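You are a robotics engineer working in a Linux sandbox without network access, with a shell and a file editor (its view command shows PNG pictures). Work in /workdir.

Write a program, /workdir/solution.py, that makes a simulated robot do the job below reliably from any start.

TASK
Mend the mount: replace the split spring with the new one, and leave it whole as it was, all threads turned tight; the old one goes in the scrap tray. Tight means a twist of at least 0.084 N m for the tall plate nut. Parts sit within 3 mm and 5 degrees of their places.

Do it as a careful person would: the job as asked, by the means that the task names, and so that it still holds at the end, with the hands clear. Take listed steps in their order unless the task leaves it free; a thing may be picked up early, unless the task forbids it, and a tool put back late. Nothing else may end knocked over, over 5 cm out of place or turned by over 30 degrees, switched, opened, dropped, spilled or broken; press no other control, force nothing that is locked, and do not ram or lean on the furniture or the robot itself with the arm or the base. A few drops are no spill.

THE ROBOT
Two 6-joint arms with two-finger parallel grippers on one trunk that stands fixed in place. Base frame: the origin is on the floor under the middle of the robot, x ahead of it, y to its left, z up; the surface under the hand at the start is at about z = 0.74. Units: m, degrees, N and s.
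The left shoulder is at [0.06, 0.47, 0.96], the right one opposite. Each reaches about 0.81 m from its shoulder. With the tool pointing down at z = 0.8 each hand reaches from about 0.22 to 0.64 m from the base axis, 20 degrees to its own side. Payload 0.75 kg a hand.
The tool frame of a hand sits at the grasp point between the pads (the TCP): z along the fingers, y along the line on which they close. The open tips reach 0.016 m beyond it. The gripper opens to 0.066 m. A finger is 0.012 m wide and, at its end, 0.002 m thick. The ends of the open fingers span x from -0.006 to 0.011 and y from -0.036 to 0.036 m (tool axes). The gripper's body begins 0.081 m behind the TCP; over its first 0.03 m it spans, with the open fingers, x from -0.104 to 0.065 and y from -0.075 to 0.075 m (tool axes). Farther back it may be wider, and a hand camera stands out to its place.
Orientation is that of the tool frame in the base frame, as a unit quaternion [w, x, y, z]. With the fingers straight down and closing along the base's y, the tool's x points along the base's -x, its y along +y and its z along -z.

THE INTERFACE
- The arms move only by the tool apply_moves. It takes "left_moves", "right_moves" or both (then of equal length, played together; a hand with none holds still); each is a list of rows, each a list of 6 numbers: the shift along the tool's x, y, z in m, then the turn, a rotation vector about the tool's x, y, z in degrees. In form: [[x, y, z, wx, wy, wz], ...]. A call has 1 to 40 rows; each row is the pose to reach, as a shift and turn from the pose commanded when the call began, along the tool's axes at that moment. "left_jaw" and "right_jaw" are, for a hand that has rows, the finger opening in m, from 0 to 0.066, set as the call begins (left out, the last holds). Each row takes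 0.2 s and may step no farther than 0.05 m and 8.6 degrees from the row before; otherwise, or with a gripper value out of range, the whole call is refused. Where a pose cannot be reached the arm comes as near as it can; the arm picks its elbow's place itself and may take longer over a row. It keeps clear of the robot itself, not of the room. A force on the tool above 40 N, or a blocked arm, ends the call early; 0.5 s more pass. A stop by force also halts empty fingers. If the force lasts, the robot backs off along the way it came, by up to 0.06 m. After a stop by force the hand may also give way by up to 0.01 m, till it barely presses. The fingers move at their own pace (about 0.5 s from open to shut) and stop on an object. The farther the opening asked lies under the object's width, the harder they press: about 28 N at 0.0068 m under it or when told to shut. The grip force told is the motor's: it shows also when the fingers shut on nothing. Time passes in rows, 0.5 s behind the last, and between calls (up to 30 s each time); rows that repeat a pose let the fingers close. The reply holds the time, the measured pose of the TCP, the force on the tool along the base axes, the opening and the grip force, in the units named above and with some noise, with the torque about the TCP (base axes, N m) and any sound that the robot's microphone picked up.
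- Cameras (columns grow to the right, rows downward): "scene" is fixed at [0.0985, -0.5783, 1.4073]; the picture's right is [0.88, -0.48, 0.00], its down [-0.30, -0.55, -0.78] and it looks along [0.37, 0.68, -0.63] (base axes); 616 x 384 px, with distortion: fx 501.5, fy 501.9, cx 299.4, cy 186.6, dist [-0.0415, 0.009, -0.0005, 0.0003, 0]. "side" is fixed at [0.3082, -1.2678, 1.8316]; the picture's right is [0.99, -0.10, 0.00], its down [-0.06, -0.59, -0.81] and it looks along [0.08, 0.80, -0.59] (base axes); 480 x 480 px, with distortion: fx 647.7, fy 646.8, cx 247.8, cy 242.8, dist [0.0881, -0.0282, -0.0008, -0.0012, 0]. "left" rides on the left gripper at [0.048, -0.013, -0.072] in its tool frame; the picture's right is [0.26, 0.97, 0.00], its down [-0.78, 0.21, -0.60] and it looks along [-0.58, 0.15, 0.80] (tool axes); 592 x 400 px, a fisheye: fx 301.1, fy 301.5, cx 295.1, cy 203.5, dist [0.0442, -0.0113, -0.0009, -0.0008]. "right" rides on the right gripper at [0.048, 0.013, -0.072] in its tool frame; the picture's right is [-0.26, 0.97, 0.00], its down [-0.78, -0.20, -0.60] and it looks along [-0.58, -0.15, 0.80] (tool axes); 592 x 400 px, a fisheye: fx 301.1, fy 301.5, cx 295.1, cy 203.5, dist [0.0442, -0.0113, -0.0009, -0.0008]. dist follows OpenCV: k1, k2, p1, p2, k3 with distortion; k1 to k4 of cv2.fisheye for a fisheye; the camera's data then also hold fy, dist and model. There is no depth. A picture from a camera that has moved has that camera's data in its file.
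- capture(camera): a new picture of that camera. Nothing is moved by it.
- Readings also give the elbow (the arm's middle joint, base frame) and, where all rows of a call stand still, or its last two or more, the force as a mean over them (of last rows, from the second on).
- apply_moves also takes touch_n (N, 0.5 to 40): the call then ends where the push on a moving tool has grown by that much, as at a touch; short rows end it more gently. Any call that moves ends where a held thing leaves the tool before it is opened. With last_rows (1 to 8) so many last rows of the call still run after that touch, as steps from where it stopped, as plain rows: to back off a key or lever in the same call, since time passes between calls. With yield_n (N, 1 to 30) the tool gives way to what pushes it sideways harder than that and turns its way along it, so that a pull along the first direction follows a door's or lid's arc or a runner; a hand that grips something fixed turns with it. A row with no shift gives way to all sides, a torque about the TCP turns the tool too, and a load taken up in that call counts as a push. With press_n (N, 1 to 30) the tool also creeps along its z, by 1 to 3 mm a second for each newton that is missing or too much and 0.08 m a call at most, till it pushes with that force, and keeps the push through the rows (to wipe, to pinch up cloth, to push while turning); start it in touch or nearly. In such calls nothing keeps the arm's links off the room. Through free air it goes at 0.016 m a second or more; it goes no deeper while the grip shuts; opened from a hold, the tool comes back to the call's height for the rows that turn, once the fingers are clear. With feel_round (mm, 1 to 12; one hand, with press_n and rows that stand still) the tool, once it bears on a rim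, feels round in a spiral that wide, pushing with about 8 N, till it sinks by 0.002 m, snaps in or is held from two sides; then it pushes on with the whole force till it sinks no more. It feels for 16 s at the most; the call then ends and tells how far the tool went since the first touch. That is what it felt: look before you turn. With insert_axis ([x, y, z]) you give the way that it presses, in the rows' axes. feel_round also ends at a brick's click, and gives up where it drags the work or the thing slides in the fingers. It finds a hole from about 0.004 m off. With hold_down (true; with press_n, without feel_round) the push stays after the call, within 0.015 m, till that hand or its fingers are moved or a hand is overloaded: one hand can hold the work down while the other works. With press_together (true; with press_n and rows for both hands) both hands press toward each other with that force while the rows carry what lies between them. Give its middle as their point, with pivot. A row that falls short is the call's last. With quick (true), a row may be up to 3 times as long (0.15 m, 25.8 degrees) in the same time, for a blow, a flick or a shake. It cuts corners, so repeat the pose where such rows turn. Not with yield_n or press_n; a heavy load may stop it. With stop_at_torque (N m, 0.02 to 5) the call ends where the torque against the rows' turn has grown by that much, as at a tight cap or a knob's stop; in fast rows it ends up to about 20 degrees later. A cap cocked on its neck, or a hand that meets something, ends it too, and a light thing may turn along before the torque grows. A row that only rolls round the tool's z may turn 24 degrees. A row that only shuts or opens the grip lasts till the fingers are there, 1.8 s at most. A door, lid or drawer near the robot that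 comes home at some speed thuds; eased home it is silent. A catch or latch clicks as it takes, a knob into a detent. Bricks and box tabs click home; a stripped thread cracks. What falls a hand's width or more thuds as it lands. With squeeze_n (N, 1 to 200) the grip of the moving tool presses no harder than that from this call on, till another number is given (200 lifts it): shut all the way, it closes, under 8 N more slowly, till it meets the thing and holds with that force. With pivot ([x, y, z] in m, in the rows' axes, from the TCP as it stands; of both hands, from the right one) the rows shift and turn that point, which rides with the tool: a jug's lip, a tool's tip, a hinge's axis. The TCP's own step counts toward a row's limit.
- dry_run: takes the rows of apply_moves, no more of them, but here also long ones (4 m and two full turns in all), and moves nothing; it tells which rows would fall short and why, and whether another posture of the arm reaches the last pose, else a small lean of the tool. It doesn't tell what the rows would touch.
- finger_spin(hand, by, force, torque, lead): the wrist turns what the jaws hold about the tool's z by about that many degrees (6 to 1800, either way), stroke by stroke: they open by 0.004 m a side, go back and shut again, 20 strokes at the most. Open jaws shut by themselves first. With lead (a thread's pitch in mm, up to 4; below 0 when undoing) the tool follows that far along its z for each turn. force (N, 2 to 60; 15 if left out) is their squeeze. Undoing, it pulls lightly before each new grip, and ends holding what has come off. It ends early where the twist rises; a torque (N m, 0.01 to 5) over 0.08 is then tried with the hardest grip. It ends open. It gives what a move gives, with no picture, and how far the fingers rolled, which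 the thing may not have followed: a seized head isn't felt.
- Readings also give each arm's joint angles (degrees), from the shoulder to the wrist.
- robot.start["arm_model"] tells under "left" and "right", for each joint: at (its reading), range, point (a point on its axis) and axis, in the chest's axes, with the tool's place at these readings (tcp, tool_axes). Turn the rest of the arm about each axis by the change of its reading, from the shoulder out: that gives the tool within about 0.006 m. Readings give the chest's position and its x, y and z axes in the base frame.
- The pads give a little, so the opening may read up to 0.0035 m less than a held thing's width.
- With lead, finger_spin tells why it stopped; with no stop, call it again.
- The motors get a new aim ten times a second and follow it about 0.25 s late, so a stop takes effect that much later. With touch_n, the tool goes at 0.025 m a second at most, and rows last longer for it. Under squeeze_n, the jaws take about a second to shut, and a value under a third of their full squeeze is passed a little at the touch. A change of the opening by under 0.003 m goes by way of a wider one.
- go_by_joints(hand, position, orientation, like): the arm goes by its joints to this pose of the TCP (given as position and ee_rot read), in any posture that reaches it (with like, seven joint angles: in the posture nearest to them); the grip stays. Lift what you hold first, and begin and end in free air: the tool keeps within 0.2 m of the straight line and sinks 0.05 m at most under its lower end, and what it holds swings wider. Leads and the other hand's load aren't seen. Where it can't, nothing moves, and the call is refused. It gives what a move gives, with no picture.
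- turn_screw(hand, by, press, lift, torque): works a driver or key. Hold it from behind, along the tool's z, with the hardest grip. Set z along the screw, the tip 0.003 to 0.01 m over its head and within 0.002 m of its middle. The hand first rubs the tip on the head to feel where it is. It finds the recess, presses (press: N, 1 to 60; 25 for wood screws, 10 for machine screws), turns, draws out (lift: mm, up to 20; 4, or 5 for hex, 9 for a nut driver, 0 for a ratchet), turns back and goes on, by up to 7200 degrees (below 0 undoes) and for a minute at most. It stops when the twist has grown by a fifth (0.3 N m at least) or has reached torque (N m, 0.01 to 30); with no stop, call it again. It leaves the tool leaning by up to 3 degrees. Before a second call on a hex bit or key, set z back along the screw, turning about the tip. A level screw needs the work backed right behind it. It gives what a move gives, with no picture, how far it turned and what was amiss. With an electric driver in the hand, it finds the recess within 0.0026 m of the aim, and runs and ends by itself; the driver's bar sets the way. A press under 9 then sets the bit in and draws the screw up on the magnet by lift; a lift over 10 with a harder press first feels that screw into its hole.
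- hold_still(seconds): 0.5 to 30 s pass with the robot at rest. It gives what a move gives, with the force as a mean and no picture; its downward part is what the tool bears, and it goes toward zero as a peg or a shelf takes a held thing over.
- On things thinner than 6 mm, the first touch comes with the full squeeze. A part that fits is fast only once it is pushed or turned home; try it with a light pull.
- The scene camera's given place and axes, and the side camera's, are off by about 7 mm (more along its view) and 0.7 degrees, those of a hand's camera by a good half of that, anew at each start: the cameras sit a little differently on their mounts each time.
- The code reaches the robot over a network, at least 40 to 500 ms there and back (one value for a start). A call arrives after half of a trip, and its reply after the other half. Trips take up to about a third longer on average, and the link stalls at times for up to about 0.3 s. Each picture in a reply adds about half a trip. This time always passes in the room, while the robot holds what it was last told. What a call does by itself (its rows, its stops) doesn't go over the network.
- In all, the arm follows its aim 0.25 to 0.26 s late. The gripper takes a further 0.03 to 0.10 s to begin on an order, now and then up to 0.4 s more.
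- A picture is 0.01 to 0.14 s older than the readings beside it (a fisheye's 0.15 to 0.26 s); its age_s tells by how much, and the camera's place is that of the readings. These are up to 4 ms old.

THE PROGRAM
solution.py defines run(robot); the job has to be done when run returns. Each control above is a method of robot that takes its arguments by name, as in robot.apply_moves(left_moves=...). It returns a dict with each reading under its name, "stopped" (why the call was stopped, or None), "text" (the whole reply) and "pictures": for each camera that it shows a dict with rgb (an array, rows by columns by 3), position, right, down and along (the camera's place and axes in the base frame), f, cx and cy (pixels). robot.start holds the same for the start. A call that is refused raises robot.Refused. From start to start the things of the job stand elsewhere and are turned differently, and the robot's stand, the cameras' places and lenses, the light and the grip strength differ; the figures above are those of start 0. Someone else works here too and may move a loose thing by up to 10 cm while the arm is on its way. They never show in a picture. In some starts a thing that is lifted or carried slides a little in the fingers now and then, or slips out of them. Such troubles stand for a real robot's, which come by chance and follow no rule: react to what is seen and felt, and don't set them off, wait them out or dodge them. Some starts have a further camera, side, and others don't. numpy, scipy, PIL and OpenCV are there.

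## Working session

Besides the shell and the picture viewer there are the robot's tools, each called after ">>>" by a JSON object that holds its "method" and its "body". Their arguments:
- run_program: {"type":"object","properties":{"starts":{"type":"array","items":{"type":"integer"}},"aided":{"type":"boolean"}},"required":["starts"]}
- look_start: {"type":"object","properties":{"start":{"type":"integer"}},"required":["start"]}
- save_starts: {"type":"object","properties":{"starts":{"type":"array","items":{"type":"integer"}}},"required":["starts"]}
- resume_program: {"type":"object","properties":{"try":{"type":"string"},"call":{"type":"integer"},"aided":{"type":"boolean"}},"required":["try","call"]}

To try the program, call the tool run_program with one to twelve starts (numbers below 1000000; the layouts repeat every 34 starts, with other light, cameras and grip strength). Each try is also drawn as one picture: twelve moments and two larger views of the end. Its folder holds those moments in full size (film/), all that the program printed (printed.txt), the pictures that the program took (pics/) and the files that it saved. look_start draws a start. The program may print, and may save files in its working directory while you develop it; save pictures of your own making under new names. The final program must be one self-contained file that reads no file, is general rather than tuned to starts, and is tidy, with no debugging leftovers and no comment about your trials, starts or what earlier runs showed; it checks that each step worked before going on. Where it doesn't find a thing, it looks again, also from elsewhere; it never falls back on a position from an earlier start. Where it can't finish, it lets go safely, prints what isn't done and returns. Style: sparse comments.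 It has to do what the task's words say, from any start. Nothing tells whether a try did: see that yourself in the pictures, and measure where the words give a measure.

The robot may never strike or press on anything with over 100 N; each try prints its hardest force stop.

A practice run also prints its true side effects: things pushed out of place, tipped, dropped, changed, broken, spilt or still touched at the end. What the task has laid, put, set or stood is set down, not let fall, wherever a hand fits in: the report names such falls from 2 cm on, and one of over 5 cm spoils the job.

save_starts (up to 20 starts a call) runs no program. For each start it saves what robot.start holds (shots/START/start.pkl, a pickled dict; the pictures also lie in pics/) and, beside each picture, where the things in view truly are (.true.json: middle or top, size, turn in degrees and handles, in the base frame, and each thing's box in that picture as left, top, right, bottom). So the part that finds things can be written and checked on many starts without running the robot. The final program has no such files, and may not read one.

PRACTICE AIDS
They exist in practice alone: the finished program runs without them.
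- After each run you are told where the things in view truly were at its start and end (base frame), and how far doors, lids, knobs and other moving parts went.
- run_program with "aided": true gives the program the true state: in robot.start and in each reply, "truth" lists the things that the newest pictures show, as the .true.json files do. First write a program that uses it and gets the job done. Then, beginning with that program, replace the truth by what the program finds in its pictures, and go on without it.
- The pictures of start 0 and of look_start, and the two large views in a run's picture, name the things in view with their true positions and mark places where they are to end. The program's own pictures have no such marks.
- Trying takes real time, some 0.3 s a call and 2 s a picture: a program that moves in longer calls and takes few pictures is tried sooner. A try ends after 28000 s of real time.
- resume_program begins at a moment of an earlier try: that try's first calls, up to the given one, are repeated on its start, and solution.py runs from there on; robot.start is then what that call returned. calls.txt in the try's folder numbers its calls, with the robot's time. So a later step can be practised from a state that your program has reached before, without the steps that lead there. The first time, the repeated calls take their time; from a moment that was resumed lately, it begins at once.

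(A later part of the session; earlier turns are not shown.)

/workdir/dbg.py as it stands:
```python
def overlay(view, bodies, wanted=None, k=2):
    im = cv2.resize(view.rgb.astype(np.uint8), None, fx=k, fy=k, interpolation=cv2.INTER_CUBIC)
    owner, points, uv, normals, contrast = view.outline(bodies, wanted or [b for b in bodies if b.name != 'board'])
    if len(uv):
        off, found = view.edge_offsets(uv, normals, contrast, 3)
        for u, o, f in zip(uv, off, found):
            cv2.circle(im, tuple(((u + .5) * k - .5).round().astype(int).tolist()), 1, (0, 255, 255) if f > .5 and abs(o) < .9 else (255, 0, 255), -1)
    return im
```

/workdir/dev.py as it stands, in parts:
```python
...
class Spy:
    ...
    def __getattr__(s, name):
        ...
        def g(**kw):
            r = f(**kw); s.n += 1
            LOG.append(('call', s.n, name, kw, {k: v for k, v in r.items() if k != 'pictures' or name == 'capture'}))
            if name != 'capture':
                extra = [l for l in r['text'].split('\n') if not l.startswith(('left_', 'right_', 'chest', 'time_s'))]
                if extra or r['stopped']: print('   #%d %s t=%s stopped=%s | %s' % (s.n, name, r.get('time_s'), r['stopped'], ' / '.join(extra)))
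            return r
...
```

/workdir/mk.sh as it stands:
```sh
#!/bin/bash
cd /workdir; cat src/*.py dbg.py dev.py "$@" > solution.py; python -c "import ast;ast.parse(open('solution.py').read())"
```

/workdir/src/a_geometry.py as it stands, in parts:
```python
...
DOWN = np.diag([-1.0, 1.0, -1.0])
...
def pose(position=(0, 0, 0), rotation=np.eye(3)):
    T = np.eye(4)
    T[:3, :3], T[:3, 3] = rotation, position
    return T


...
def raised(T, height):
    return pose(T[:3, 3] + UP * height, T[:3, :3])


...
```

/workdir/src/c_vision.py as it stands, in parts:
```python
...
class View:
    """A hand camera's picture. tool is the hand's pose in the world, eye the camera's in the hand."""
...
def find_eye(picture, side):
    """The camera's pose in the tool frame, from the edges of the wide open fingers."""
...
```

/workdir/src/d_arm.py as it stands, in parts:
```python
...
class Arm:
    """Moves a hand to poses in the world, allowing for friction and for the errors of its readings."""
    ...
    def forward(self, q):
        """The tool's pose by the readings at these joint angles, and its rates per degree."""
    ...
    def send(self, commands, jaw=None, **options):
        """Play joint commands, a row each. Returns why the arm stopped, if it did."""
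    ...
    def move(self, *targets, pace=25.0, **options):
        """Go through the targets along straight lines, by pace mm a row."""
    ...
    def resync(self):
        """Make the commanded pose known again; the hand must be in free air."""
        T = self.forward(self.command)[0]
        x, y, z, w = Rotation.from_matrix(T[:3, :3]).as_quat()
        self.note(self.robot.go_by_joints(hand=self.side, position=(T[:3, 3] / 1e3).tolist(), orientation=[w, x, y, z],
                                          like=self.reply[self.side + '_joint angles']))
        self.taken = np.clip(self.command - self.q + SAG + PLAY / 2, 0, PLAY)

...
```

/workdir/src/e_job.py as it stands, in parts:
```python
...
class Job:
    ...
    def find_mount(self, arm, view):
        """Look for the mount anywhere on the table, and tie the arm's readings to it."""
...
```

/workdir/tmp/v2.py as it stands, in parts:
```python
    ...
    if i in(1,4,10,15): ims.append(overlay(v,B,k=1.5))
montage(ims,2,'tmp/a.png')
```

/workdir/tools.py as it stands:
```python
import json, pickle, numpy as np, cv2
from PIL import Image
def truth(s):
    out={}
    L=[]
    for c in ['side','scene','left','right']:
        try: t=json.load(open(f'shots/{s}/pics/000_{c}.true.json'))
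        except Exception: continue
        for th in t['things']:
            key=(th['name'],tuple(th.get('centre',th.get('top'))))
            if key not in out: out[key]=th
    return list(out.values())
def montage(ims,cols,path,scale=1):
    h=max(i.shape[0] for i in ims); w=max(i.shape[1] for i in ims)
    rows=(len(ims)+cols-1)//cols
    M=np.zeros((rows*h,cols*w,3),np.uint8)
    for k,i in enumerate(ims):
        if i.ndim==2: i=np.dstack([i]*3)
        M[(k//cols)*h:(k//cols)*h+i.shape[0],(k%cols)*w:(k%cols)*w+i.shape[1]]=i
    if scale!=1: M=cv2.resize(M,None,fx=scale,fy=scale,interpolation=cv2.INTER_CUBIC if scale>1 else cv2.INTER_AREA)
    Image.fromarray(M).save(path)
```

>>> {"method": "run_program", "body": {"starts": [0,1,14]}}

```text
start 0: the program ran to its end; ended at 80 s after 30 calls; force stops 0; side effects: none; picture: runs/006_start0/film.png
truly, at the start (base frame, m): spring middle [0.54, -0.22, 0.763], turned -90.0 degrees; thick clamp plate middle [0.445, 0.066, 0.806], turned -90.0 degrees; thick clamp plate middle [0.445, -0.026, 0.806], turned -90.0 degrees; tall plate nut middle [0.425, 0.066, 0.814], turned -90.0 degrees; tall plate nut middle [0.465, 0.066, 0.814], turned -90.0 degrees; tall plate nut middle [0.425, -0.026, 0.814], turned -90.0 degrees; tall plate nut middle [0.465, -0.026, 0.814], turned -90.0 degrees; split spring middle [0.445, 0.02, 0.8], turned -90.0 degrees; scrap top [0.42, 0.27, 0.755], turned -90.0 degrees; scrap tray middle [0.42, 0.27, 0.765], turned -90.0 degrees; rocker spring mount middle [0.445, 0.02, 0.784], turned -90.0 degrees; spring job board middle [0.46, 0.02, 0.75], turned -90.0 degrees
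truly, at the end (base frame, m): spring middle [0.54, -0.22, 0.763], turned -90.0 degrees; thick clamp plate middle [0.442, 0.06, 0.806], turned -92.0 degrees; thick clamp plate middle [0.44, -0.032, 0.806], turned -92.0 degrees; tall plate nut middle [0.422, 0.06, 0.814], turned -91.0 degrees; tall plate nut middle [0.462, 0.059, 0.814], turned -91.0 degrees; tall plate nut middle [0.42, -0.032, 0.815], turned 116.0 degrees; tall plate nut middle [0.46, -0.033, 0.814], turned -91.0 degrees; split spring middle [0.441, 0.014, 0.8], turned -92.0 degrees; scrap top [0.42, 0.27, 0.755], turned -90.0 degrees; rocker spring mount middle [0.441, 0.014, 0.784], turned -92.0 degrees; spring job board middle [0.46, 0.02, 0.75], turned -90.0 degrees; scrap tray middle [0.42, 0.27, 0.765], turned -90.0 degrees; spring leaflet middle [0.752, -0.044, 0.873], turned -90.0 degrees
   #17 apply_moves t=66.1 stopped=None | right joints allow a turn about the tool's z of: [350.0, 0.0]
  #18 look right at [-22.   -48.27  77.86] corr [ 8.52  1.81 -3.49  1.56  0.04  2.66] 99/123 26/27 18/22 7/7 45/47 16/16 0/0 0.2s
  #20 look right at [-21.97 -48.78  78.33] corr [-1.46 -2.02 -5.42  2.21 -0.   -0.88] 104/129 27/27 20/21 7/7 31/35 19/21 0/0 0.2s
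   #21 apply_moves t=69.8 stopped=None | right hand out of reach, approached as far as the arm can: row 1 (row 1: joint 6 at its end (1 is at the shoulder); short by 0.009 m and 6.0 degrees) / right joints allow a turn about the tool's z of: [350.0, 0.0]
  #22 look right at [-21.99 -48.84  78.47] corr [-1.62 -0.06 -1.56  0.24 -0.02 -0.18] 102/130 26/27 20/21 7/7 30/34 22/22 0/0 0.2s
   #23 apply_moves t=71.7 stopped=None | right hand out of reach, approached as far as the arm can: row 1 (row 1: joint 6 at its end (1 is at the shoulder); short by 0.013 m and 6.0 degrees) / right joints allow a turn about the tool's z of: [350.0, 0.0]
  #24 look right at [-22.01 -48.61  78.71] corr [-0.02  1.23  2.23 -0.76  0.02 -0.01] 101/127 26/27 20/21 7/7 32/37 21/21 0/0 0.1s
   #25 apply_moves t=74.1 stopped=stopped in row 2 (right hand): the force on the tool changed by as much as was asked; the commanded pose now lies on the row's line, as far along as the tool got | right hand out of reach, approached as far as the arm can: row 1 (row 1: joint 6 at its end (1 is at the shoulder); short by 0.003 m and 2.0 degrees) / right joints allow a turn about the tool's z of: [350.0, 0.0] / stopped in row 2 (right hand): the force on the tool changed by as much as was asked; the commanded pose now lies on the row's line, as far along as the tool got
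  #26 look right at [-22.08 -47.99  79.35] corr [ 0.03  3.12  6.34 -2.48  0.12 -0.23] 97/120 26/27 16/22 7/7 45/48 20/20 0/0 0.2s
down [  97.92   -7.99   61.75   -3.61   -3.35 -129.41] [-0.5, 0.5, -8.4]
   #27 apply_moves t=77.0 stopped=None | right joints allow a turn about the tool's z of: [350.0, 0.0]
  #28 look right at [-21.53 -45.46  85.52] corr [-0.05  1.43  2.67 -0.76  0.01  0.08] 120/145 26/27 20/33 5/6 0/0 44/47 23/23 0/0 0.2s
   #29 apply_moves t=79.4 stopped=None | right joints allow a turn about the tool's z of: [350.0, 0.0]
  #30 look right at [-21.11 -44.82 110.04] corr [ 0.12  0.04  0.42 -0.11  0.04  0.16] 150/174 27/27 35/42 5/6 0/0 32/39 24/24 0/0 0.2s
[[   1.    0.    0. -120.]
 [   0.    1.    0.  -40.]
 [   0.    0.    1.    0.]
 [   0.    0.    0.    1.]]

start 1: the program ran to its end; ended at 70 s after 31 calls; force stops 0; side effects: none; picture: runs/006_start1/film.png
truly, at the start (base frame, m): spring middle [0.54, -0.22, 0.763], turned -90.0 degrees; thick clamp plate middle [0.445, 0.066, 0.806], turned -90.0 degrees; thick clamp plate middle [0.445, -0.026, 0.806], turned -90.0 degrees; tall plate nut middle [0.425, 0.066, 0.814], turned -90.0 degrees; tall plate nut middle [0.465, 0.066, 0.814], turned -90.0 degrees; tall plate nut middle [0.425, -0.026, 0.814], turned -90.0 degrees; tall plate nut middle [0.465, -0.026, 0.814], turned -90.0 degrees; split spring middle [0.445, 0.02, 0.8], turned -90.0 degrees; scrap top [0.42, 0.27, 0.755], turned -90.0 degrees; scrap tray middle [0.42, 0.27, 0.765], turned -90.0 degrees; rocker spring mount middle [0.445, 0.02, 0.784], turned -90.0 degrees; spring job board middle [0.46, 0.02, 0.75], turned -90.0 degrees; spring leaflet middle [0.765, 0.138, 0.873], turned -93.0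 degrees
truly, at the end (base frame, m): spring middle [0.54, -0.22, 0.763], turned -90.0 degrees; thick clamp plate middle [0.441, 0.06, 0.806], turned -91.0 degrees; thick clamp plate middle [0.44, -0.032, 0.806], turned -91.0 degrees; tall plate nut middle [0.421, 0.06, 0.814], turned -91.0 degrees; tall plate nut middle [0.461, 0.06, 0.814], turned -91.0 degrees; tall plate nut middle [0.42, -0.032, 0.815], turned 115.0 degrees; tall plate nut middle [0.46, -0.032, 0.814], turned -91.0 degrees; split spring middle [0.441, 0.014, 0.8], turned -91.0 degrees; scrap top [0.42, 0.27, 0.755], turned -90.0 degrees; rocker spring mount middle [0.441, 0.014, 0.784], turned -91.0 degrees; spring job board middle [0.46, 0.02, 0.75], turned -90.0 degrees; scrap tray middle [0.42, 0.27, 0.765], turned -90.0 degrees; spring leaflet middle [0.765, 0.138, 0.873], turned -93.0 degrees
45.54  74.72] corr [-0.27  0.1  -0.4   0.17 -0.06 -0.05] 129/156 30/32 20/22 9/10 33/42 52/52 0/0 0.2s
   #21 apply_moves t=62.1 stopped=None | right hand out of reach, approached as far as the arm can: row 1 (row 1: joint 6 at its end (1 is at the shoulder); short by 0.009 m and 6.0 degrees) / right joints allow a turn about the tool's z of: [350.0, 0.0]
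  #22 look right at [-19.3  -45.49  74.76] corr [-0.15  0.55  0.84 -0.21  0.16 -0.13] 128/155 31/32 19/22 9/10 34/42 52/52 0/0 0.2s
   #23 apply_moves t=63.6 stopped=None | right hand out of reach, approached as far as the arm can: row 1 (row 1: joint 6 at its end (1 is at the shoulder); short by 0.014 m and 5.0 degrees) / right joints allow a turn about the tool's z of: [350.0, 0.0]
  #24 look right at [-19.36 -45.37  74.82] corr [-0.06  0.62  1.16 -0.44  0.09 -0.06] 127/153 31/32 17/22 9/10 31/42 52/52 0/0 0.2s
   #25 apply_moves t=65.2 stopped=None | right hand out of reach, approached as far as the arm can: row 1 (row 1: joint 6 at its end (1 is at the shoulder); short by 0.003 m and 2.0 degrees) / right joints allow a turn about the tool's z of: [350.0, 0.0]
   #26 apply_moves t=66.4 stopped=stopped in row 2 (right hand): the force on the tool changed by as much as was asked; the commanded pose now lies on the row's line, as far along as the tool got | right hand out of reach, approached as far as the arm can: row 2 (row 2: joint 6 at its end (1 is at the shoulder); short by 0.004 m and 4.0 degrees) / right joints allow a turn about the tool's z of: [350.0, 0.0] / stopped in row 2 (right hand): the force on the tool changed by as much as was asked; the commanded pose now lies on the row's line, as far along as the tool got
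  #27 look right at [-19.4  -44.89  75.04] corr [ 0.08  2.98  5.62 -2.01 -0.11 -0.04] 112/143 30/32 15/19 9/10 44/50 51/52 0/0 0.2s
down [ 100.6    -4.89   57.44   -1.38   -2.12 -130.24] [-1.1, -2.7, -6.9]
   #28 apply_moves t=68.0 stopped=None | right joints allow a turn about the tool's z of: [350.0, 0.0]
  #29 look right at [-19.52 -43.01  78.9 ] corr [-0.13  1.98  4.16 -1.54  0.06  0.09] 125/155 28/32 16/28 9/10 0/0 45/48 51/52 0/0 0.2s
   #30 apply_moves t=70.0 stopped=None | right joints allow a turn about the tool's z of: [350.0, 0.0]
  #31 look right at [-19.34 -42.51 104.75] corr [ 0.09 -0.2   0.05 -0.1  -0.03  0.08] 164/189 35/38 33/42 5/6 0/0 37/46 52/53 0/0 0.2s
[[   1.    0.    0. -120.]
 [   0.    1.    0.  -40.]
 [   0.    0.    1.    0.]
 [   0.    0.    0.    1.]]

start 14: the program ran to its end; ended at 67 s after 31 calls; force stops 0; side effects: none; picture: runs/006_start14/film.png
truly, at the start (base frame, m): spring middle [0.49, -0.22, 0.763], turned -90.0 degrees; thick clamp plate middle [0.395, 0.066, 0.806], turned -90.0 degrees; thick clamp plate middle [0.395, -0.026, 0.806], turned -90.0 degrees; tall plate nut middle [0.375, 0.066, 0.814], turned -90.0 degrees; tall plate nut middle [0.415, 0.066, 0.814], turned -90.0 degrees; tall plate nut middle [0.375, -0.026, 0.814], turned -90.0 degrees; tall plate nut middle [0.415, -0.026, 0.814], turned -90.0 degrees; split spring middle [0.395, 0.02, 0.8], turned -90.0 degrees; scrap top [0.37, 0.27, 0.755], turned -90.0 degrees; scrap tray middle [0.37, 0.27, 0.765], turned -90.0 degrees; rocker spring mount middle [0.395, 0.02, 0.784], turned -90.0 degrees; spring job board middle [0.41, 0.02, 0.75], turned -90.0 degrees
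truly, at the end (base frame, m): spring middle [0.49, -0.22, 0.763], turned -90.0 degrees; thick clamp plate middle [0.391, 0.059, 0.806], turned -91.0 degrees; thick clamp plate middle [0.39, -0.033, 0.806], turned -91.0 degrees; tall plate nut middle [0.371, 0.059, 0.814], turned -91.0 degrees; tall plate nut middle [0.411, 0.059, 0.814], turned -91.0 degrees; tall plate nut middle [0.37, -0.033, 0.815], turned 140.0 degrees; tall plate nut middle [0.41, -0.033, 0.814], turned -91.0 degrees; split spring middle [0.39, 0.013, 0.8], turned -91.0 degrees; scrap top [0.37, 0.27, 0.755], turned -90.0 degrees; rocker spring mount middle [0.39, 0.013, 0.784], turned -91.0 degrees; spring job board middle [0.41, 0.02, 0.75], turned -90.0 degrees; scrap tray middle [0.37, 0.27, 0.765], turned -90.0 degrees; spring leaflet middle [0.704, 0.102, 0.873], turned -88.0 degrees
.91 -47.15  74.75] corr [-0.71  0.75 -0.22  0.18  0.06  0.04] 143/169 28/30 20/22 7/8 30/37 52/52 0/0 0.2s
   #21 apply_moves t=60.6 stopped=None | right hand out of reach, approached as far as the arm can: row 1 (row 1: joint 6 at its end (1 is at the shoulder); short by 0.01 m and 5.0 degrees) / right joints allow a turn about the tool's z of: [350.0, 0.0]
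  #22 look right at [-20.9  -47.15  74.86] corr [-0.18  1.2  -0.19  0.14  0.05 -0.58] 144/169 28/30 20/22 8/8 27/35 52/52 0/0 0.2s
   #23 apply_moves t=61.8 stopped=None | right hand out of reach, approached as far as the arm can: row 1 (row 1: joint 6 at its end (1 is at the shoulder); short by 0.013 m and 5.0 degrees) / right joints allow a turn about the tool's z of: [350.0, 0.0]
  #24 look right at [-21.02 -47.19  75.04] corr [ 0.18  0.35 -1.02  0.21 -0.04 -0.08] 142/169 29/30 20/22 7/8 29/37 52/52 0/0 0.2s
   #25 apply_moves t=63.3 stopped=None | right hand out of reach, approached as far as the arm can: row 2 (row 2: joint 6 at its end (1 is at the shoulder); short by 0.005 m and 4.0 degrees) / right joints allow a turn about the tool's z of: [350.0, 0.0]
   #26 apply_moves t=64.2 stopped=stopped in row 2 (right hand): the force on the tool changed by as much as was asked; the commanded pose now lies on the row's line, as far along as the tool got | right hand out of reach, approached as far as the arm can: row 2 (row 2: joint 6 at its end (1 is at the shoulder); short by 0.003 m and 4.0 degrees) / right joints allow a turn about the tool's z of: [350.0, 0.0] / stopped in row 2 (right hand): the force on the tool changed by as much as was asked; the commanded pose now lies on the row's line, as far along as the tool got
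  #27 look right at [-21.07 -46.77  75.97] corr [-0.31  2.93  4.83 -1.62 -0.07  0.01] 137/163 29/30 19/22 5/8 38/51 52/52 0/0 0.2s
down [  98.93   -6.77   58.37    0.98   -1.74 -130.22] [-2.3, -3.5, -5.3]
   #28 apply_moves t=65.6 stopped=None | right joints allow a turn about the tool's z of: [350.0, 0.0]
  #29 look right at [-20.85 -46.24  76.18] corr [ 0.01  0.13  0.11 -0.23 -0.03 -0.  ] 152/179 29/30 18/32 6/8 0/0 36/50 52/52 0/0 0.2s
   #30 apply_moves t=67.3 stopped=None | right joints allow a turn about the tool's z of: [350.0, 0.0]
  #31 look right at [-19.01 -42.41 119.66] corr [-0.11 -0.65 -1.12  0.17  0.12  0.16] 177/203 33/37 33/41 7/10 0/0 20/35 47/53 0/0 0.3s
[[   1.    0.    0. -120.]
 [   0.    1.    0.  -40.]
 [   0.    0.    1.    0.]
 [   0.    0.    0.    1.]]
```

```bash
cd /workdir && for s in 0 1 14; do head -24 runs/006_start$s/printed.txt | cut -c1-330; echo; done; cat runs/006_start0/calls.txt | cut -c1-150 | head -22
```

```text
left eye 0.9765625 found True [-141.85  155.73  329.42]
right eye 0.9609375 found True [-173.22 -129.67  332.03]
   #3 apply_moves t=9.9 stopped=None | left joints allow a turn about the tool's z of: [220.0, -120.0]
   #4 apply_moves t=13.4 stopped=None | right joints allow a turn about the tool's z of: [120.0, -220.0]
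  #5 look right at [-16.79 -53.99 117.82] corr [ 3.76 -5.45 -1.21  0.42  0.21 -0.03] 194/226 71/88 8/8 5/9 34/34 52/53 52/52 0/0 0.3s
   #6 apply_moves t=15.8 stopped=None | right joints allow a turn about the tool's z of: [120.0, -220.0]
  #7 look right at [-17.35 -42.84 100.82] corr [ 0.29 -0.15  0.7  -0.01 -0.03 -0.12] 144/178 66/71 10/10 10/13 49/53 52/53 52/52 15/15 0.3s
   #8 apply_moves t=18.3 stopped=None | right joints allow a turn about the tool's z of: [120.0, -220.0]
  #8 trim [ 2.65  3.16 13.22] -> [-0.07 -0.03  2.02 -1.16  0.35  0.02] dc [0.   1.29 0.   0.   1.02 0.  ] dq [ 0.11  1.28 -0.34 -0.27  0.86  0.24]
   #9 apply_moves t=19.6 stopped=None | right joints allow a turn about the tool's z of: [120.0, -220.0]
  #9 trim [-0.07 -0.03  8.02] -> [-0.16  0.37 -2.08 -1.51  0.69  0.03] dc [ 0.    0.8   0.    0.   -1.04  0.  ] dq [ 0.    1.07 -0.13  0.09 -0.54  0.  ]
   #10 apply_moves t=20.6 stopped=None | right joints allow a turn about the tool's z of: [120.0, -220.0]
  #10 trim [-0.16  0.37  1.42] -> [ 0.84  1.57  0.82 -1.16  0.35  0.02] dc [0.   0.13 0.   0.   0.   0.  ] dq [ 0.    0.06 -0.   -0.02 -0.5   0.01]
  #11 look right at [-19.09 -44.66  78.9 ] corr [ 0.07 -0.23 -0.03  0.08  0.11 -0.09] 122/164 68/69 6/6 5/6 47/47 53/53 53/53 0/0 0.3s
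   #12 apply_moves t=22.7 stopped=None | right joints allow a turn about the tool's z of: [120.0, -220.0]
  #12 trim [0.91 1.34 2.3 ] -> [-1.71 -1.65 -0.4  -2.    1.14 -0.06] dc [0.   0.22 0.   0.   0.84 0.  ] dq [0.02 0.22 0.1  0.   0.87 0.01]
   #13 apply_moves t=23.8 stopped=None | right joints allow a turn about the tool's z of: [120.0, -220.0]
  #13 trim [-1.71 -1.65  0.6 ] -> [ 0.2   0.14 -0.9  -1.66  0.8  -0.18] dc [ 0.    0.06  0.    0.   -1.27  0.  ] dq [-0.01  0.27 -0.24 -0.09 -0.6   0.11]
  #14 look right at [-19.79 -45.75  75.02] corr [0.01 0.11 0.33 0.04 0.04 0.01] 112/160 71/71 5/5 4/4 47/48 53/53 53/54 0/0 0.3s
ERR [ 0.21  0.25 -0.58 -1.62  0.84 -0.16] stretch 574.3066695480093
   #15 finger_spin t=63.3 stopped=the arm has no room for the strokes | fingers rolled: -203.0 / strokes: 5 / stopped: the arm has no room for the strokes
spin [  -0.99   -1.35   -0.68   -1.43   -2.22 -131.14] q [  51.97   55.18   45.61   -1.88   78.93 -175.1 ] open 14.3 [3.0, 2.9, -0.7] 15.0
  #16 look right at [-21.8  -47.61  74.54] corr [-0.81 -0.27 -0.38 -0.16  0.   -0.13] 95/120 26/27 18/20 7/7 8/22 41/44 23/23 0/0 0.2s
   #17 apply_moves t=66.1 stopped=None | right joints allow a turn about the tool's z of: [350.0, 0.0]

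left eye 0.9609375 found True [-88.84 192.87 265.46]
right eye 0.9453125 found True [-186.25 -155.57  345.04]
   #3 apply_moves t=9.8 stopped=None | left joints allow a turn about the tool's z of: [210.0, -130.0]
   #4 apply_moves t=13.5 stopped=None | right joints allow a turn about the tool's z of: [120.0, -220.0]
  #5 look right at [-15.91 -50.88 120.96] corr [ 3.04 -3.21  2.12  0.56  0.42 -0.41] 233/289 67/89 9/9 12/15 50/53 52/53 49/52 19/22 0.3s
   #6 apply_moves t=15.5 stopped=None | right joints allow a turn about the tool's z of: [120.0, -220.0]
  #7 look right at [-21.2  -45.56  97.1 ] corr [ 0.07 -0.12 -0.07 -0.19 -0.13 -0.15] 180/230 68/80 4/4 12/14 49/60 26/27 52/52 18/20 0.3s
   #8 apply_moves t=17.2 stopped=None | right joints allow a turn about the tool's z of: [120.0, -220.0]
  #8 trim [-1.2   0.44  9.5 ] -> [-2.22 -2.26 -4.2  -1.25  0.28 -0.1 ] dc [ 0.    0.95  0.   -0.36 -0.65  0.  ] dq [ 0.06  1.17  0.38 -0.44 -0.38  0.13]
   #9 apply_moves t=18.1 stopped=None | right joints allow a turn about the tool's z of: [120.0, -220.0]
  #9 trim [-2.22 -2.26  1.8 ] -> [-0.1   0.43  0.4  -0.67 -0.06  0.23] dc [ 0.    0.19  0.   -0.11 -1.02  0.  ] dq [ 0.01  0.46 -0.61 -0.03 -0.5  -0.31]
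   #10 apply_moves t=19.0 stopped=None | right joints allow a turn about the tool's z of: [120.0, -220.0]
  #10 trim [-0.1   0.43  3.9 ] -> [ 1.31  2.22  2.4  -0.22 -0.52 -0.13] dc [ 0.    0.39  0.   -0.1  -0.17  0.5 ] dq [ 0.01  0.17 -0.03 -0.04 -0.73  0.39]
  #11 look right at [-18.47 -43.78  80.27] corr [ 0.22  0.   -0.23  0.09  0.08 -0.08] 157/199 65/69 4/4 7/10 40/52 27/29 53/53 0/0 0.3s
   #12 apply_moves t=20.5 stopped=None | right joints allow a turn about the tool's z of: [120.0, -220.0]
  #12 trim [1.53 2.22 3.67] -> [-0.59 -0.26  0.87 -0.94  0.25 -0.31] dc [ 0.    0.35  0.   -0.04  1.08 -0.49] dq [-0.02  0.25  0.04  0.09  0.73  0.03]
   #13 apply_moves t=21.3 stopped=None | right joints allow a turn about the tool's z of: [120.0, -220.0]
  #13 trim [-0.59 -0.26  1.87] -> [-0.59 -0.56 -1.83 -1.04  0.25  0.27] dc [ 0.    0.19  0.    0.   -0.83 -0.33] dq [-0.    0.32  0.08 -0.05 -0.25 -0.46]
  #14 look right at [-20.76 -46.58  74.07] corr [-0.17 -0.02  0.3  -0.04  0.11 -0.05] 145/198 69/70 4/4 4/5 38/45 22/23 53/53 0/0 0.3s
ERR [-0.76 -0.58 -1.53 -1.08  0.36  0.22] stretch 575.8688443481233
   #15 finger_spin t=56.8 stopped=the arm has no room for the strokes | fingers rolled: -203.0 / strokes: 5 / stopped: the arm has no room for the strokes
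spin [   0.95    1.11   -1.23   -0.11   -1.74 -131.57] q [  52.41   55.86   44.82   -3.51   78.01 -175.28] open 14.4 [10.7, 12.7, 2.5] 15.7
  #16 look right at [-19.36 -44.95  74.2 ] corr [-0.31 -0.06 -0.16 -0.15  0.25  0.06] 117/147 34/43 10/10 10/11 6/15 40/47 52/52 0/0 0.2s
   #17 apply_moves t=59.3 stopped=None | right joints allow a turn about the tool's z of: [350.0, 0.0]

left eye 0.96875 found True [-99.6  162.63 321.37]
right eye 0.9765625 found True [-129.35 -118.49  312.15]
   #3 apply_moves t=10.4 stopped=None | left joints allow a turn about the tool's z of: [220.0, -130.0]
   #4 apply_moves t=13.3 stopped=None | right joints allow a turn about the tool's z of: [120.0, -220.0]
  #5 look right at [-18.94 -38.88 121.3 ] corr [-0.35  7.14  1.74 -0.03  0.1  -0.26] 247/309 71/97 10/10 7/10 57/62 50/53 46/53 0/0 0.3s
   #6 apply_moves t=15.0 stopped=None | right joints allow a turn about the tool's z of: [120.0, -220.0]
  #7 look right at [-22.28 -46.36  97.74] corr [ 0.67  0.67  0.85 -0.15 -0.11 -0.23] 178/239 64/77 5/5 7/9 52/53 52/53 51/52 0/0 0.3s
   #8 apply_moves t=16.4 stopped=None | right joints allow a turn about the tool's z of: [120.0, -220.0]
  #8 trim [-2.28 -0.36 10.14] -> [-0.47  0.22  0.24  0.95 -0.74  0.05] dc [-0.18  0.    1.98  0.   -3.24 -0.26] dq [-0.15 -0.22  2.38  0.06 -3.7  -0.24]
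   #9 apply_moves t=17.2 stopped=None | right joints allow a turn about the tool's z of: [120.0, -220.0]
  #9 trim [-0.47  0.22  6.24] -> [ 0.82 -0.3   2.24  1.52 -0.87 -0.07] dc [-0.06  0.    1.24  0.   -1.82  0.  ] dq [-0.24 -0.05  0.88  0.25 -1.35 -0.25]
   #10 apply_moves t=18.0 stopped=None | right joints allow a turn about the tool's z of: [120.0, -220.0]
  #10 trim [ 0.82 -0.3   5.74] -> [ 0.63  0.7   2.04  2.2  -1.12 -0.07] dc [ 0.    0.    1.14  0.24 -1.61 -0.08] dq [-0.02 -0.03  0.81  0.27 -1.4  -0.09]
  #11 look right at [-19.88 -46.17  78.58] corr [-0.51 -0.87 -1.56 -0.05  0.19 -0.09] 149/216 55/67 5/5 6/7 52/53 53/53 53/53 0/0 0.2s
   #12 apply_moves t=19.2 stopped=None | right joints allow a turn about the tool's z of: [120.0, -220.0]
  #12 trim [ 0.12 -0.17  1.98] -> [-0.38 -0.46 -0.52  2.26 -1.05 -0.17] dc [ 0.    0.    0.39  0.05 -0.58 -0.14] dq [ 0.   -0.05  0.62  0.05 -0.75 -0.  ]
   #13 apply_moves t=20.1 stopped=None | right joints allow a turn about the tool's z of: [120.0, -220.0]
  #13 trim [-0.38 -0.46  0.48] -> [ 0.32 -0.37 -0.82  2.48 -1.29 -0.06] dc [ 0.    0.    0.    0.   -0.15 -0.13] dq [ 0.   -0.02  0.31 -0.17 -0.59  0.04]
  #14 look right at [-19.29 -46.08  74.81] corr [ 0.39  0.29  0.03  0.08 -0.05 -0.1 ] 147/206 54/66 5/5 4/6 52/53 53/53 54/54 0/0 0.3s
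ERR [ 0.71 -0.08 -0.79  2.56 -1.34 -0.16] stretch 551.3649819036741
   #15 finger_spin t=56.2 stopped=the arm has no room for the strokes | fingers rolled: -203.0 / strokes: 5 / stopped: the arm has no room for the strokes
spin [  -0.5    -0.86   -1.39    4.19    1.4  -132.11] q [  55.2    45.07   65.89   -2.56   66.8  -175.16] open 14.200000000000001 [1.2, -0.2, 0.0] 13.2
  #16 look right at [-21.06 -47.09  74.25] corr [-0.56 -0.23  0.04 -0.07  0.28  0.15] 143/171 43/45 10/10 8/9 9/22 23/35 52/52 0/0 0.2s
   #17 apply_moves t=58.3 stopped=None | right joints allow a turn about the tool's z of: [350.0, 0.0]

1 3.0 s go_by_joints
2 8.0 s go_by_joints
3 9.9 s apply_moves
4 13.4 s apply_moves
5 13.7 s capture
6 15.8 s apply_moves
7 16.2 s capture
8 18.3 s apply_moves
9 19.6 s apply_moves
10 20.6 s apply_moves
11 21.0 s capture
12 22.7 s apply_moves
13 23.8 s apply_moves
14 24.2 s capture
15 63.3 s finger_spin
16 63.6 s capture
17 66.1 s apply_moves
18 66.5 s capture
19 67.9 s go_by_joints
20 68.3 s capture
21 69.8 s apply_moves
22 70.2 s capture
```

View /workdir/runs/006_start0/film.png

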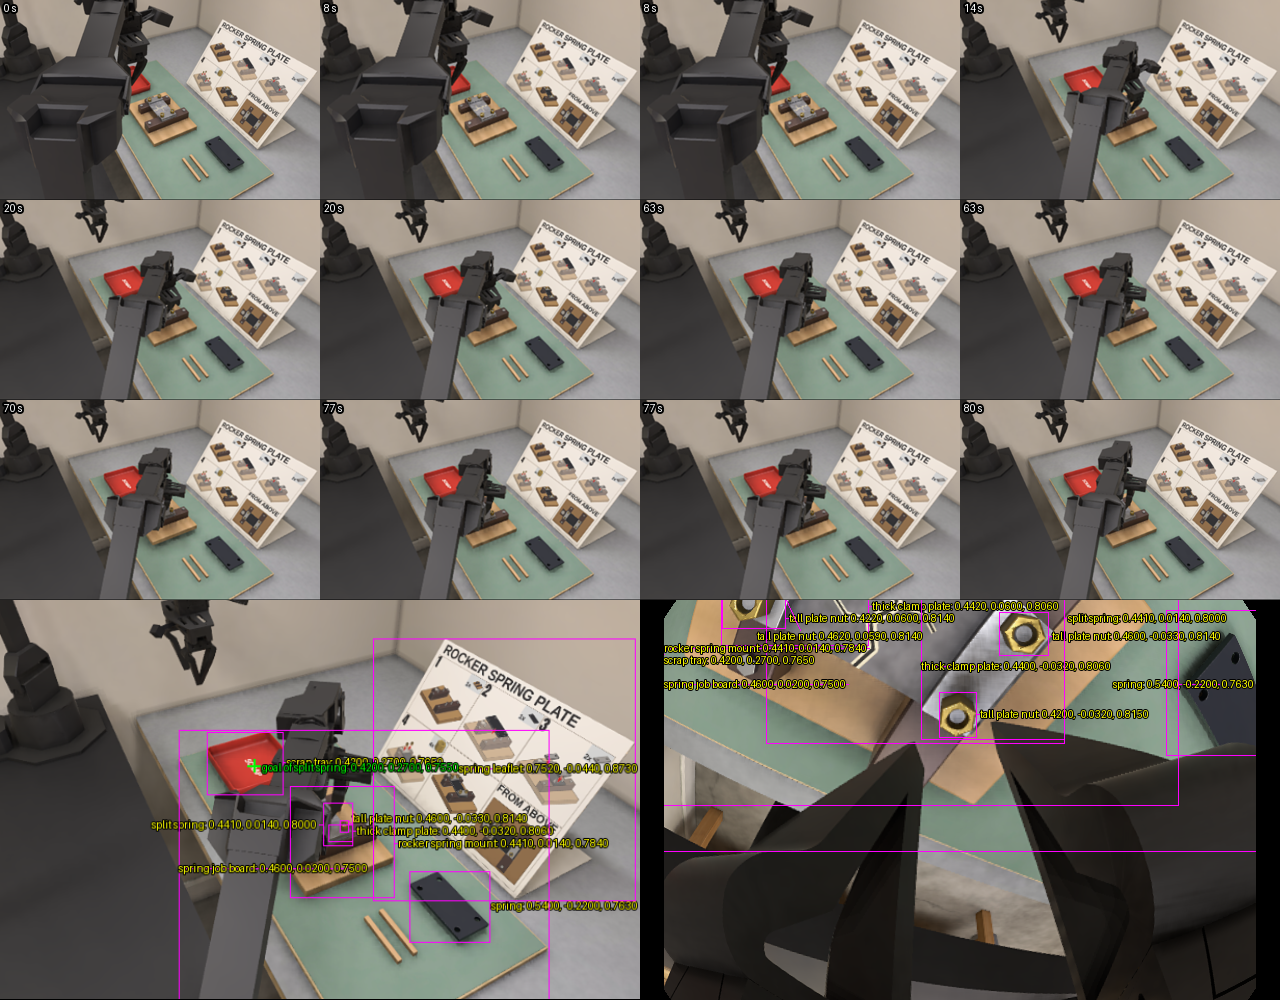

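```bash
cd /workdir && python - <<'EOF'
s=open('dev.py').read()
s=s.replace("'chest', 'time_s'))]","'chest', 'time_s')) and 'joints allow' not in l]")
open('dev.py','w').write(s)
EOF
cat > exp2.py <<'EOF'
def boot(job):
    for arm in (job.left, job.right):
        pic = job.robot.start['pictures'][arm.side]
        arm.eye, ok = find_eye(pic, arm.side)
        f = job.find_mount(arm, View(pic, arm.reading, arm.eye, arm.opening))
        arm.resync()
def experiment(robot):
    job = Job(robot); boot(job)
    L, R = job.left, job.right
    L.move(pose((-120, 230, 260), DOWN))
    arm = R
    G = pose((-20, -46, 130), DOWN)
    arm.move(raised(G, 30), G)
    x = robot.start['left_position'][0]
    mode = 0 if abs(x - .3075) < .002 else 1
    for j, st in ((4, .2), (3, .15), (0, .1), (1, .3), (2, .3), (5, .15)):
        n = {1: 10, 2: 9}.get(j, 7)
        c0, q0 = arm.command, arm.q; out = []
        for s in [1] * n + [-1] * (n + 3) + [1] * 3:
            c = arm.command + np.eye(6)[j] * s * st * (1 if mode == 0 else 1.5)
            arm.send([c]); a = arm.q - q0
            arm.send([c]); b = arm.q - q0
            out.append('%.2f:%.2f,%.2f' % ((c - c0)[j], a[j], b[j]))
        print('joint', j, ' '.join(out), 'others', arm.q - q0)
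EOF
./mk.sh exp2.py
```

```text
(no output)
```

>>> {"method": "run_program", "body": {"starts": [0,3]}}

```text
start 0: the program ran to its end; ended at 292 s after 264 calls; force stops 0; side effects: none; picture: runs/007_start0/film.png
truly, at the start (base frame, m): spring middle [0.54, -0.22, 0.763], turned -90.0 degrees; thick clamp plate middle [0.445, 0.066, 0.806], turned -90.0 degrees; thick clamp plate middle [0.445, -0.026, 0.806], turned -90.0 degrees; tall plate nut middle [0.425, 0.066, 0.814], turned -90.0 degrees; tall plate nut middle [0.465, 0.066, 0.814], turned -90.0 degrees; tall plate nut middle [0.425, -0.026, 0.814], turned -90.0 degrees; tall plate nut middle [0.465, -0.026, 0.814], turned -90.0 degrees; split spring middle [0.445, 0.02, 0.8], turned -90.0 degrees; scrap top [0.42, 0.27, 0.755], turned -90.0 degrees; scrap tray middle [0.42, 0.27, 0.765], turned -90.0 degrees; rocker spring mount middle [0.445, 0.02, 0.784], turned -90.0 degrees; spring job board middle [0.46, 0.02, 0.75], turned -90.0 degrees
truly, at the end (base frame, m): spring middle [0.54, -0.22, 0.763], turned -90.0 degrees; thick clamp plate middle [0.445, 0.066, 0.806], turned -90.0 degrees; thick clamp plate middle [0.445, -0.026, 0.806], turned -90.0 degrees; tall plate nut middle [0.425, 0.066, 0.814], turned -90.0 degrees; tall plate nut middle [0.465, 0.066, 0.814], turned -90.0 degrees; tall plate nut middle [0.425, -0.026, 0.814], turned -90.0 degrees; tall plate nut middle [0.465, -0.026, 0.814], turned -90.0 degrees; split spring middle [0.445, 0.02, 0.8], turned -90.0 degrees; scrap top [0.42, 0.27, 0.755], turned -90.0 degrees; rocker spring mount middle [0.445, 0.02, 0.784], turned -90.0 degrees; spring job board middle [0.46, 0.02, 0.75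], turned -90.0 degrees; scrap tray middle [0.42, 0.27, 0.765], turned -90.0 degrees; spring leaflet middle [0.752, -0.044, 0.873], turned -90.0 degrees
joint 4 0.20:-0.05,-0.03 0.40:-0.03,-0.03 0.60:0.28,0.29 0.80:0.17,0.17 1.00:0.22,0.21 1.20:0.27,0.59 1.40:0.59,0.59 1.20:0.62,0.65 1.00:0.86,0.95 0.80:0.66,0.64 0.60:0.65,0.64 0.40:0.20,0.20 0.20:0.26,0.30 0.00:0.34,0.38 -0.20:-0.01,-0.03 -0.40:-0.53,-0.57 -0.60:-0.54,-0.45 -0.40:-0.46,-0.48 -0.20:-0.64,-0.67 0.00:-0.43,-0.32 others [-0.06  1.05 -0.38  0.09 -0.32 -0.09]
joint 3 0.15:0.00,0.00 0.30:0.00,0.03 0.45:0.03,0.04 0.60:0.65,0.71 0.75:0.70,0.71 0.90:0.70,0.71 1.05:0.83,0.83 0.90:0.83,0.83 0.75:0.86,0.86 0.60:0.74,0.74 0.45:0.74,0.73 0.30:0.70,0.70 0.15:0.14,0.11 -0.00:0.11,0.11 -0.15:0.11,0.11 -0.30:0.11,0.12 -0.45:-0.58,-0.58 -0.30:-0.45,-0.45 -0.15:-0.45,-0.45 -0.00:-0.45,-0.45 others [ 0.02 -0.04  0.18 -0.45 -0.08  0.03]
joint 0 0.10:0.00,0.01 0.20:0.12,0.14 0.30:0.23,0.24 0.40:0.26,0.26 0.50:0.41,0.43 0.60:0.44,0.47 0.70:0.49,0.53 0.60:0.53,0.54 0.50:0.55,0.53 0.40:0.55,0.55 0.30:0.54,0.54 0.20:0.42,0.39 0.10:0.29,0.27 0.00:0.19,0.17 -0.10:0.08,0.08 -0.20:-0.04,-0.04 -0.30:-0.11,-0.13 -0.20:-0.13,-0.13 -0.10:-0.14,-0.14 0.00:-0.15,-0.15 others [-0.15  0.   -0.05  0.59  0.24  0.11]
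joint 1 0.30:0.04,0.06 0.60:0.27,0.28 0.90:0.53,0.54 1.20:0.93,1.01 1.50:1.16,1.26 1.80:1.36,1.39 2.10:1.92,1.95 2.40:1.99,1.98 2.70:2.53,2.58 3.00:2.98,3.17 2.70:3.18,3.20 2.40:3.22,3.19 2.10:3.22,3.19 1.80:3.04,2.95 1.50:2.92,2.87 1.20:2.56,2.53 0.90:2.31,2.25 0.60:2.05,1.99 0.30:1.55,1.53 0.00:1.31,1.24 -0.30:1.17,1.16 -0.60:1.09,1.06 -0.90:0.63,0.57 -0.60:0.49,0.46 -0.30:0.42,0.41 0.00:0.41,0.40 others [ 0.15  0.4  -0.19 -0.21  0.02  0.14]
joint 2 0.30:0.24,0.44 0.60:0.49,0.51 0.90:0.82,0.94 1.20:1.55,1.60 1.50:1.59,1.63 1.80:2.04,2.00 2.10:2.12,2.14 2.40:2.30,2.31 2.70:2.92,2.92 2.40:2.65,2.62 2.10:1.91,1.89 1.80:1.43,1.37 1.50:1.62,1.63 1.20:1.35,1.34 0.90:1.13,1.12 0.60:0.15,0.62 0.30:0.17,0.11 0.00:0.10,0.10 -0.30:-0.57,-0.57 -0.60:-0.58,-0.58 -0.90:-1.30,-1.36 -0.60:-0.58,-0.47 -0.30:-0.39,-0.38 0.00:-0.38,-0.32 others [ 0.07 -0.19 -0.32 -0.12 -0.03  0.03]
joint 5 0.15:-0.01,-0.01 0.30:-0.01,-0.01 0.45:0.30,0.30 0.60:0.30,0.30 0.75:0.30,0.30 0.90:0.79,0.80 1.05:0.79,0.79 0.90:0.85,0.85 0.75:0.85,0.85 0.60:0.85,0.85 0.45:0.29,0.29 0.30:0.29,0.29 0.15:-0.09,-0.08 0.00:-0.08,-0.08 -0.15:-0.08,-0.08 -0.30:-0.08,-0.08 -0.45:-0.39,-0.39 -0.30:-0.39,-0.39 -0.15:-0.40,-0.40 0.00:-0.40,-0.39 others [-0.01  0.    0.34  0.2  -0.05 -0.39]

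start 3: the program ran to its end; ended at 215 s after 264 calls; force stops 0; side effects: none; picture: runs/007_start3/film.png
truly, at the start (base frame, m): spring middle [0.54, -0.22, 0.763], turned -90.0 degrees; thick clamp plate middle [0.445, 0.066, 0.806], turned -90.0 degrees; thick clamp plate middle [0.445, -0.026, 0.806], turned -90.0 degrees; tall plate nut middle [0.425, 0.066, 0.814], turned -90.0 degrees; tall plate nut middle [0.465, 0.066, 0.814], turned -90.0 degrees; tall plate nut middle [0.425, -0.026, 0.814], turned -90.0 degrees; tall plate nut middle [0.465, -0.026, 0.814], turned -90.0 degrees; split spring middle [0.445, 0.02, 0.8], turned -90.0 degrees; scrap top [0.42, 0.27, 0.755], turned -90.0 degrees; rocker spring mount middle [0.445, 0.02, 0.784], turned -90.0 degrees; spring job board middle [0.46, 0.02, 0.75], turned -90.0 degrees; scrap tray middle [0.42, 0.27, 0.765], turned -90.0 degrees
truly, at the end (base frame, m): spring middle [0.54, -0.22, 0.763], turned -90.0 degrees; thick clamp plate middle [0.445, 0.066, 0.806], turned -90.0 degrees; thick clamp plate middle [0.445, -0.026, 0.806], turned -90.0 degrees; tall plate nut middle [0.425, 0.066, 0.814], turned -90.0 degrees; tall plate nut middle [0.465, 0.066, 0.814], turned -90.0 degrees; tall plate nut middle [0.425, -0.026, 0.814], turned -90.0 degrees; tall plate nut middle [0.465, -0.026, 0.814], turned -90.0 degrees; split spring middle [0.445, 0.02, 0.8], turned -90.0 degrees; scrap top [0.42, 0.27, 0.755], turned -90.0 degrees; rocker spring mount middle [0.445, 0.02, 0.784], turned -90.0 degrees; spring job board middle [0.46, 0.02, 0.75], turned -90.0 degrees; scrap tray middle [0.42, 0.27, 0.765], turned -90.0 degrees; spring leaflet middle [0.752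, 0.082, 0.873], turned -89.0 degrees
joint 4 0.30:-0.65,-0.63 0.60:-0.62,-0.36 0.90:-0.23,-0.15 1.20:-0.25,-0.12 1.50:0.30,0.31 1.80:0.30,0.28 2.10:0.58,0.58 1.80:1.21,1.24 1.50:1.09,1.09 1.20:0.20,0.20 0.90:0.20,0.19 0.60:-0.22,-0.22 0.30:-0.22,-0.22 0.00:-1.13,-1.19 -0.30:-1.15,-1.16 -0.60:-1.51,-1.52 -0.90:-1.51,-1.51 -0.60:-1.50,-1.52 -0.30:-1.50,-1.49 0.00:-1.46,-1.46 others [-0.15 -0.21  1.86  0.08 -1.46 -0.08]
joint 3 0.22:0.21,0.21 0.45:0.37,0.37 0.67:0.52,0.52 0.90:0.52,0.52 1.12:1.13,1.13 1.35:1.14,1.14 1.58:1.27,1.27 1.35:1.27,1.27 1.12:1.26,1.30 0.90:1.01,1.01 0.68:1.01,1.01 0.45:0.76,0.75 0.23:0.52,0.49 0.00:0.49,0.51 -0.22:-0.23,-0.23 -0.45:-0.24,-0.24 -0.67:-0.24,-0.24 -0.45:-0.24,-0.24 -0.22:-0.24,-0.29 0.00:-0.12,-0.11 others [-0.09  0.01 -0.67 -0.11  0.81 -0.03]
joint 0 0.15:0.01,0.01 0.30:0.20,0.23 0.45:0.26,0.27 0.60:0.43,0.44 0.75:0.51,0.51 0.90:0.69,0.70 1.05:0.94,0.94 0.90:0.94,0.94 0.75:0.91,0.88 0.60:0.73,0.73 0.45:0.58,0.56 0.30:0.49,0.49 0.15:0.30,0.28 0.00:0.16,0.12 -0.15:0.06,-0.01 -0.30:-0.23,-0.29 -0.45:-0.46,-0.51 -0.30:-0.52,-0.52 -0.15:-0.52,-0.52 0.00:-0.35,-0.35 others [-0.35 -0.04  0.87  0.45 -0.79 -0.11]
joint 1 0.45:0.07,0.29 0.90:0.27,0.29 1.35:0.76,0.85 1.80:1.46,1.46 2.25:1.67,1.77 2.70:2.17,2.18 3.15:2.60,2.63 3.60:2.71,2.73 4.05:3.57,3.66 4.50:3.63,3.64 4.05:3.68,3.69 3.60:3.68,3.70 3.15:3.68,3.66 2.70:3.62,3.59 2.25:3.58,3.54 1.80:2.80,2.78 1.35:2.78,2.72 0.90:2.41,2.36 0.45:1.58,1.55 0.00:1.53,1.48 -0.45:1.18,1.15 -0.90:0.60,0.58 -1.35:0.54,0.51 -0.90:0.42,0.26 -0.45:0.24,0.21 0.00:0.21,0.21 others [ 0.32  0.21 -0.79 -0.25  0.49  0.42]
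joint 2 0.45:-0.17,-0.17 0.90:1.10,1.10 1.35:1.20,1.21 1.80:1.59,1.60 2.25:2.17,2.19 2.70:2.21,2.21 3.15:2.70,2.70 3.60:3.03,3.17 4.05:4.42,4.42 3.60:3.61,3.52 3.15:3.12,3.18 2.70:2.70,2.65 2.25:2.13,2.12 1.80:1.68,1.68 1.35:1.11,0.62 0.90:0.60,0.63 0.45:-0.82,-1.03 0.00:-0.43,-0.43 -0.45:-0.47,-0.42 -0.90:-1.83,-1.90 -1.35:-1.80,-1.87 -0.90:-1.23,-1.23 -0.45:-1.08,-1.12 0.00:-0.79,-0.79 others [ 0.04  0.1  -0.79 -0.1   0.54  0.02]
joint 5 0.23:-0.00,-0.00 0.45:0.00,0.00 0.68:0.38,0.38 0.90:0.38,0.38 1.13:0.69,0.69 1.35:0.69,0.69 1.58:0.91,1.01 1.35:1.01,1.01 1.13:1.01,1.01 0.90:0.68,0.58 0.68:0.58,0.58 0.45:0.57,0.57 0.23:0.30,0.30 0.00:-0.01,-0.01 -0.23:-0.01,-0.01 -0.45:-0.49,-0.49 -0.68:-0.92,-0.92 -0.45:-0.92,-0.92 -0.23:-0.61,-0.60 0.00:-0.60,-0.60 others [-0.02 -0.1   0.4   0.15 -0.11 -0.6 ]
```

```bash
cd /workdir && cat > load.py <<'EOF'
import sys,pickle,glob; sys.path.insert(0,'/workdir')
exec(''.join(open(f).read() for f in sorted(glob.glob('/workdir/src/*.py'))+['/workdir/dbg.py']))
from tools import *
np.set_printoptions(suppress=True,linewidth=220,precision=2)
class Fake:
    def __init__(s,st): s.start=st
def getlog(run):
    LOG,st=pickle.load(open(f'/workdir/runs/{run}/log.pkl','rb')); return LOG,st,{l[1]:l for l in LOG if l[0]=='call'}
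EOF
cat > tmp/j1.py <<'EOF'
exec(open('load.py').read())
import matplotlib; matplotlib.use('Agg'); import matplotlib.pyplot as plt
fig,ax=plt.subplots(6,2,figsize=(18,13))
for col,run in enumerate(('007_start0','007_start3')):
    LOG,st,C=getlog(run); arm=Arm(Fake(st),'right'); X=[];Y=[];Q=[]
    for l in LOG:
        if l[0]=='send' and l[2]=='right':
            r=C[l[1]][4]; q=l[7]; c=l[6][-1]; J=arm.forward(q)[1]
            F=r.get('right_mean force',r['right_force'])
            tau=np.degrees(J[:3].T)@F/1e3+J[3:].T@r['right_ft_torque']
            X.append(c-q); Y.append(tau); Q.append(q)
    X=np.array(X);Y=np.array(Y)
    for j in range(6):
        k=np.polyfit(X[:,j],Y[:,j],1); print(run,j,k,np.std(Y[:,j]-np.polyval(k,X[:,j])),np.std(Y[:,j]))
        ax[j,col].plot(X[:,j]-X[:,j].mean(),'.-'); a2=ax[j,col].twinx(); a2.plot(-Y[:,j],'r.-',lw=.5)
plt.tight_layout(); plt.savefig('tmp/a.png',dpi=90)
EOF
python tmp/j1.py
```

```text
Traceback (most recent call last):
  File "/workdir/tmp/j1.py", line 2, in <module>
    import matplotlib; matplotlib.use('Agg'); import matplotlib.pyplot as plt
    ^^^^^^^^^^^^^^^^^
ModuleNotFoundError: No module named 'matplotlib'
```

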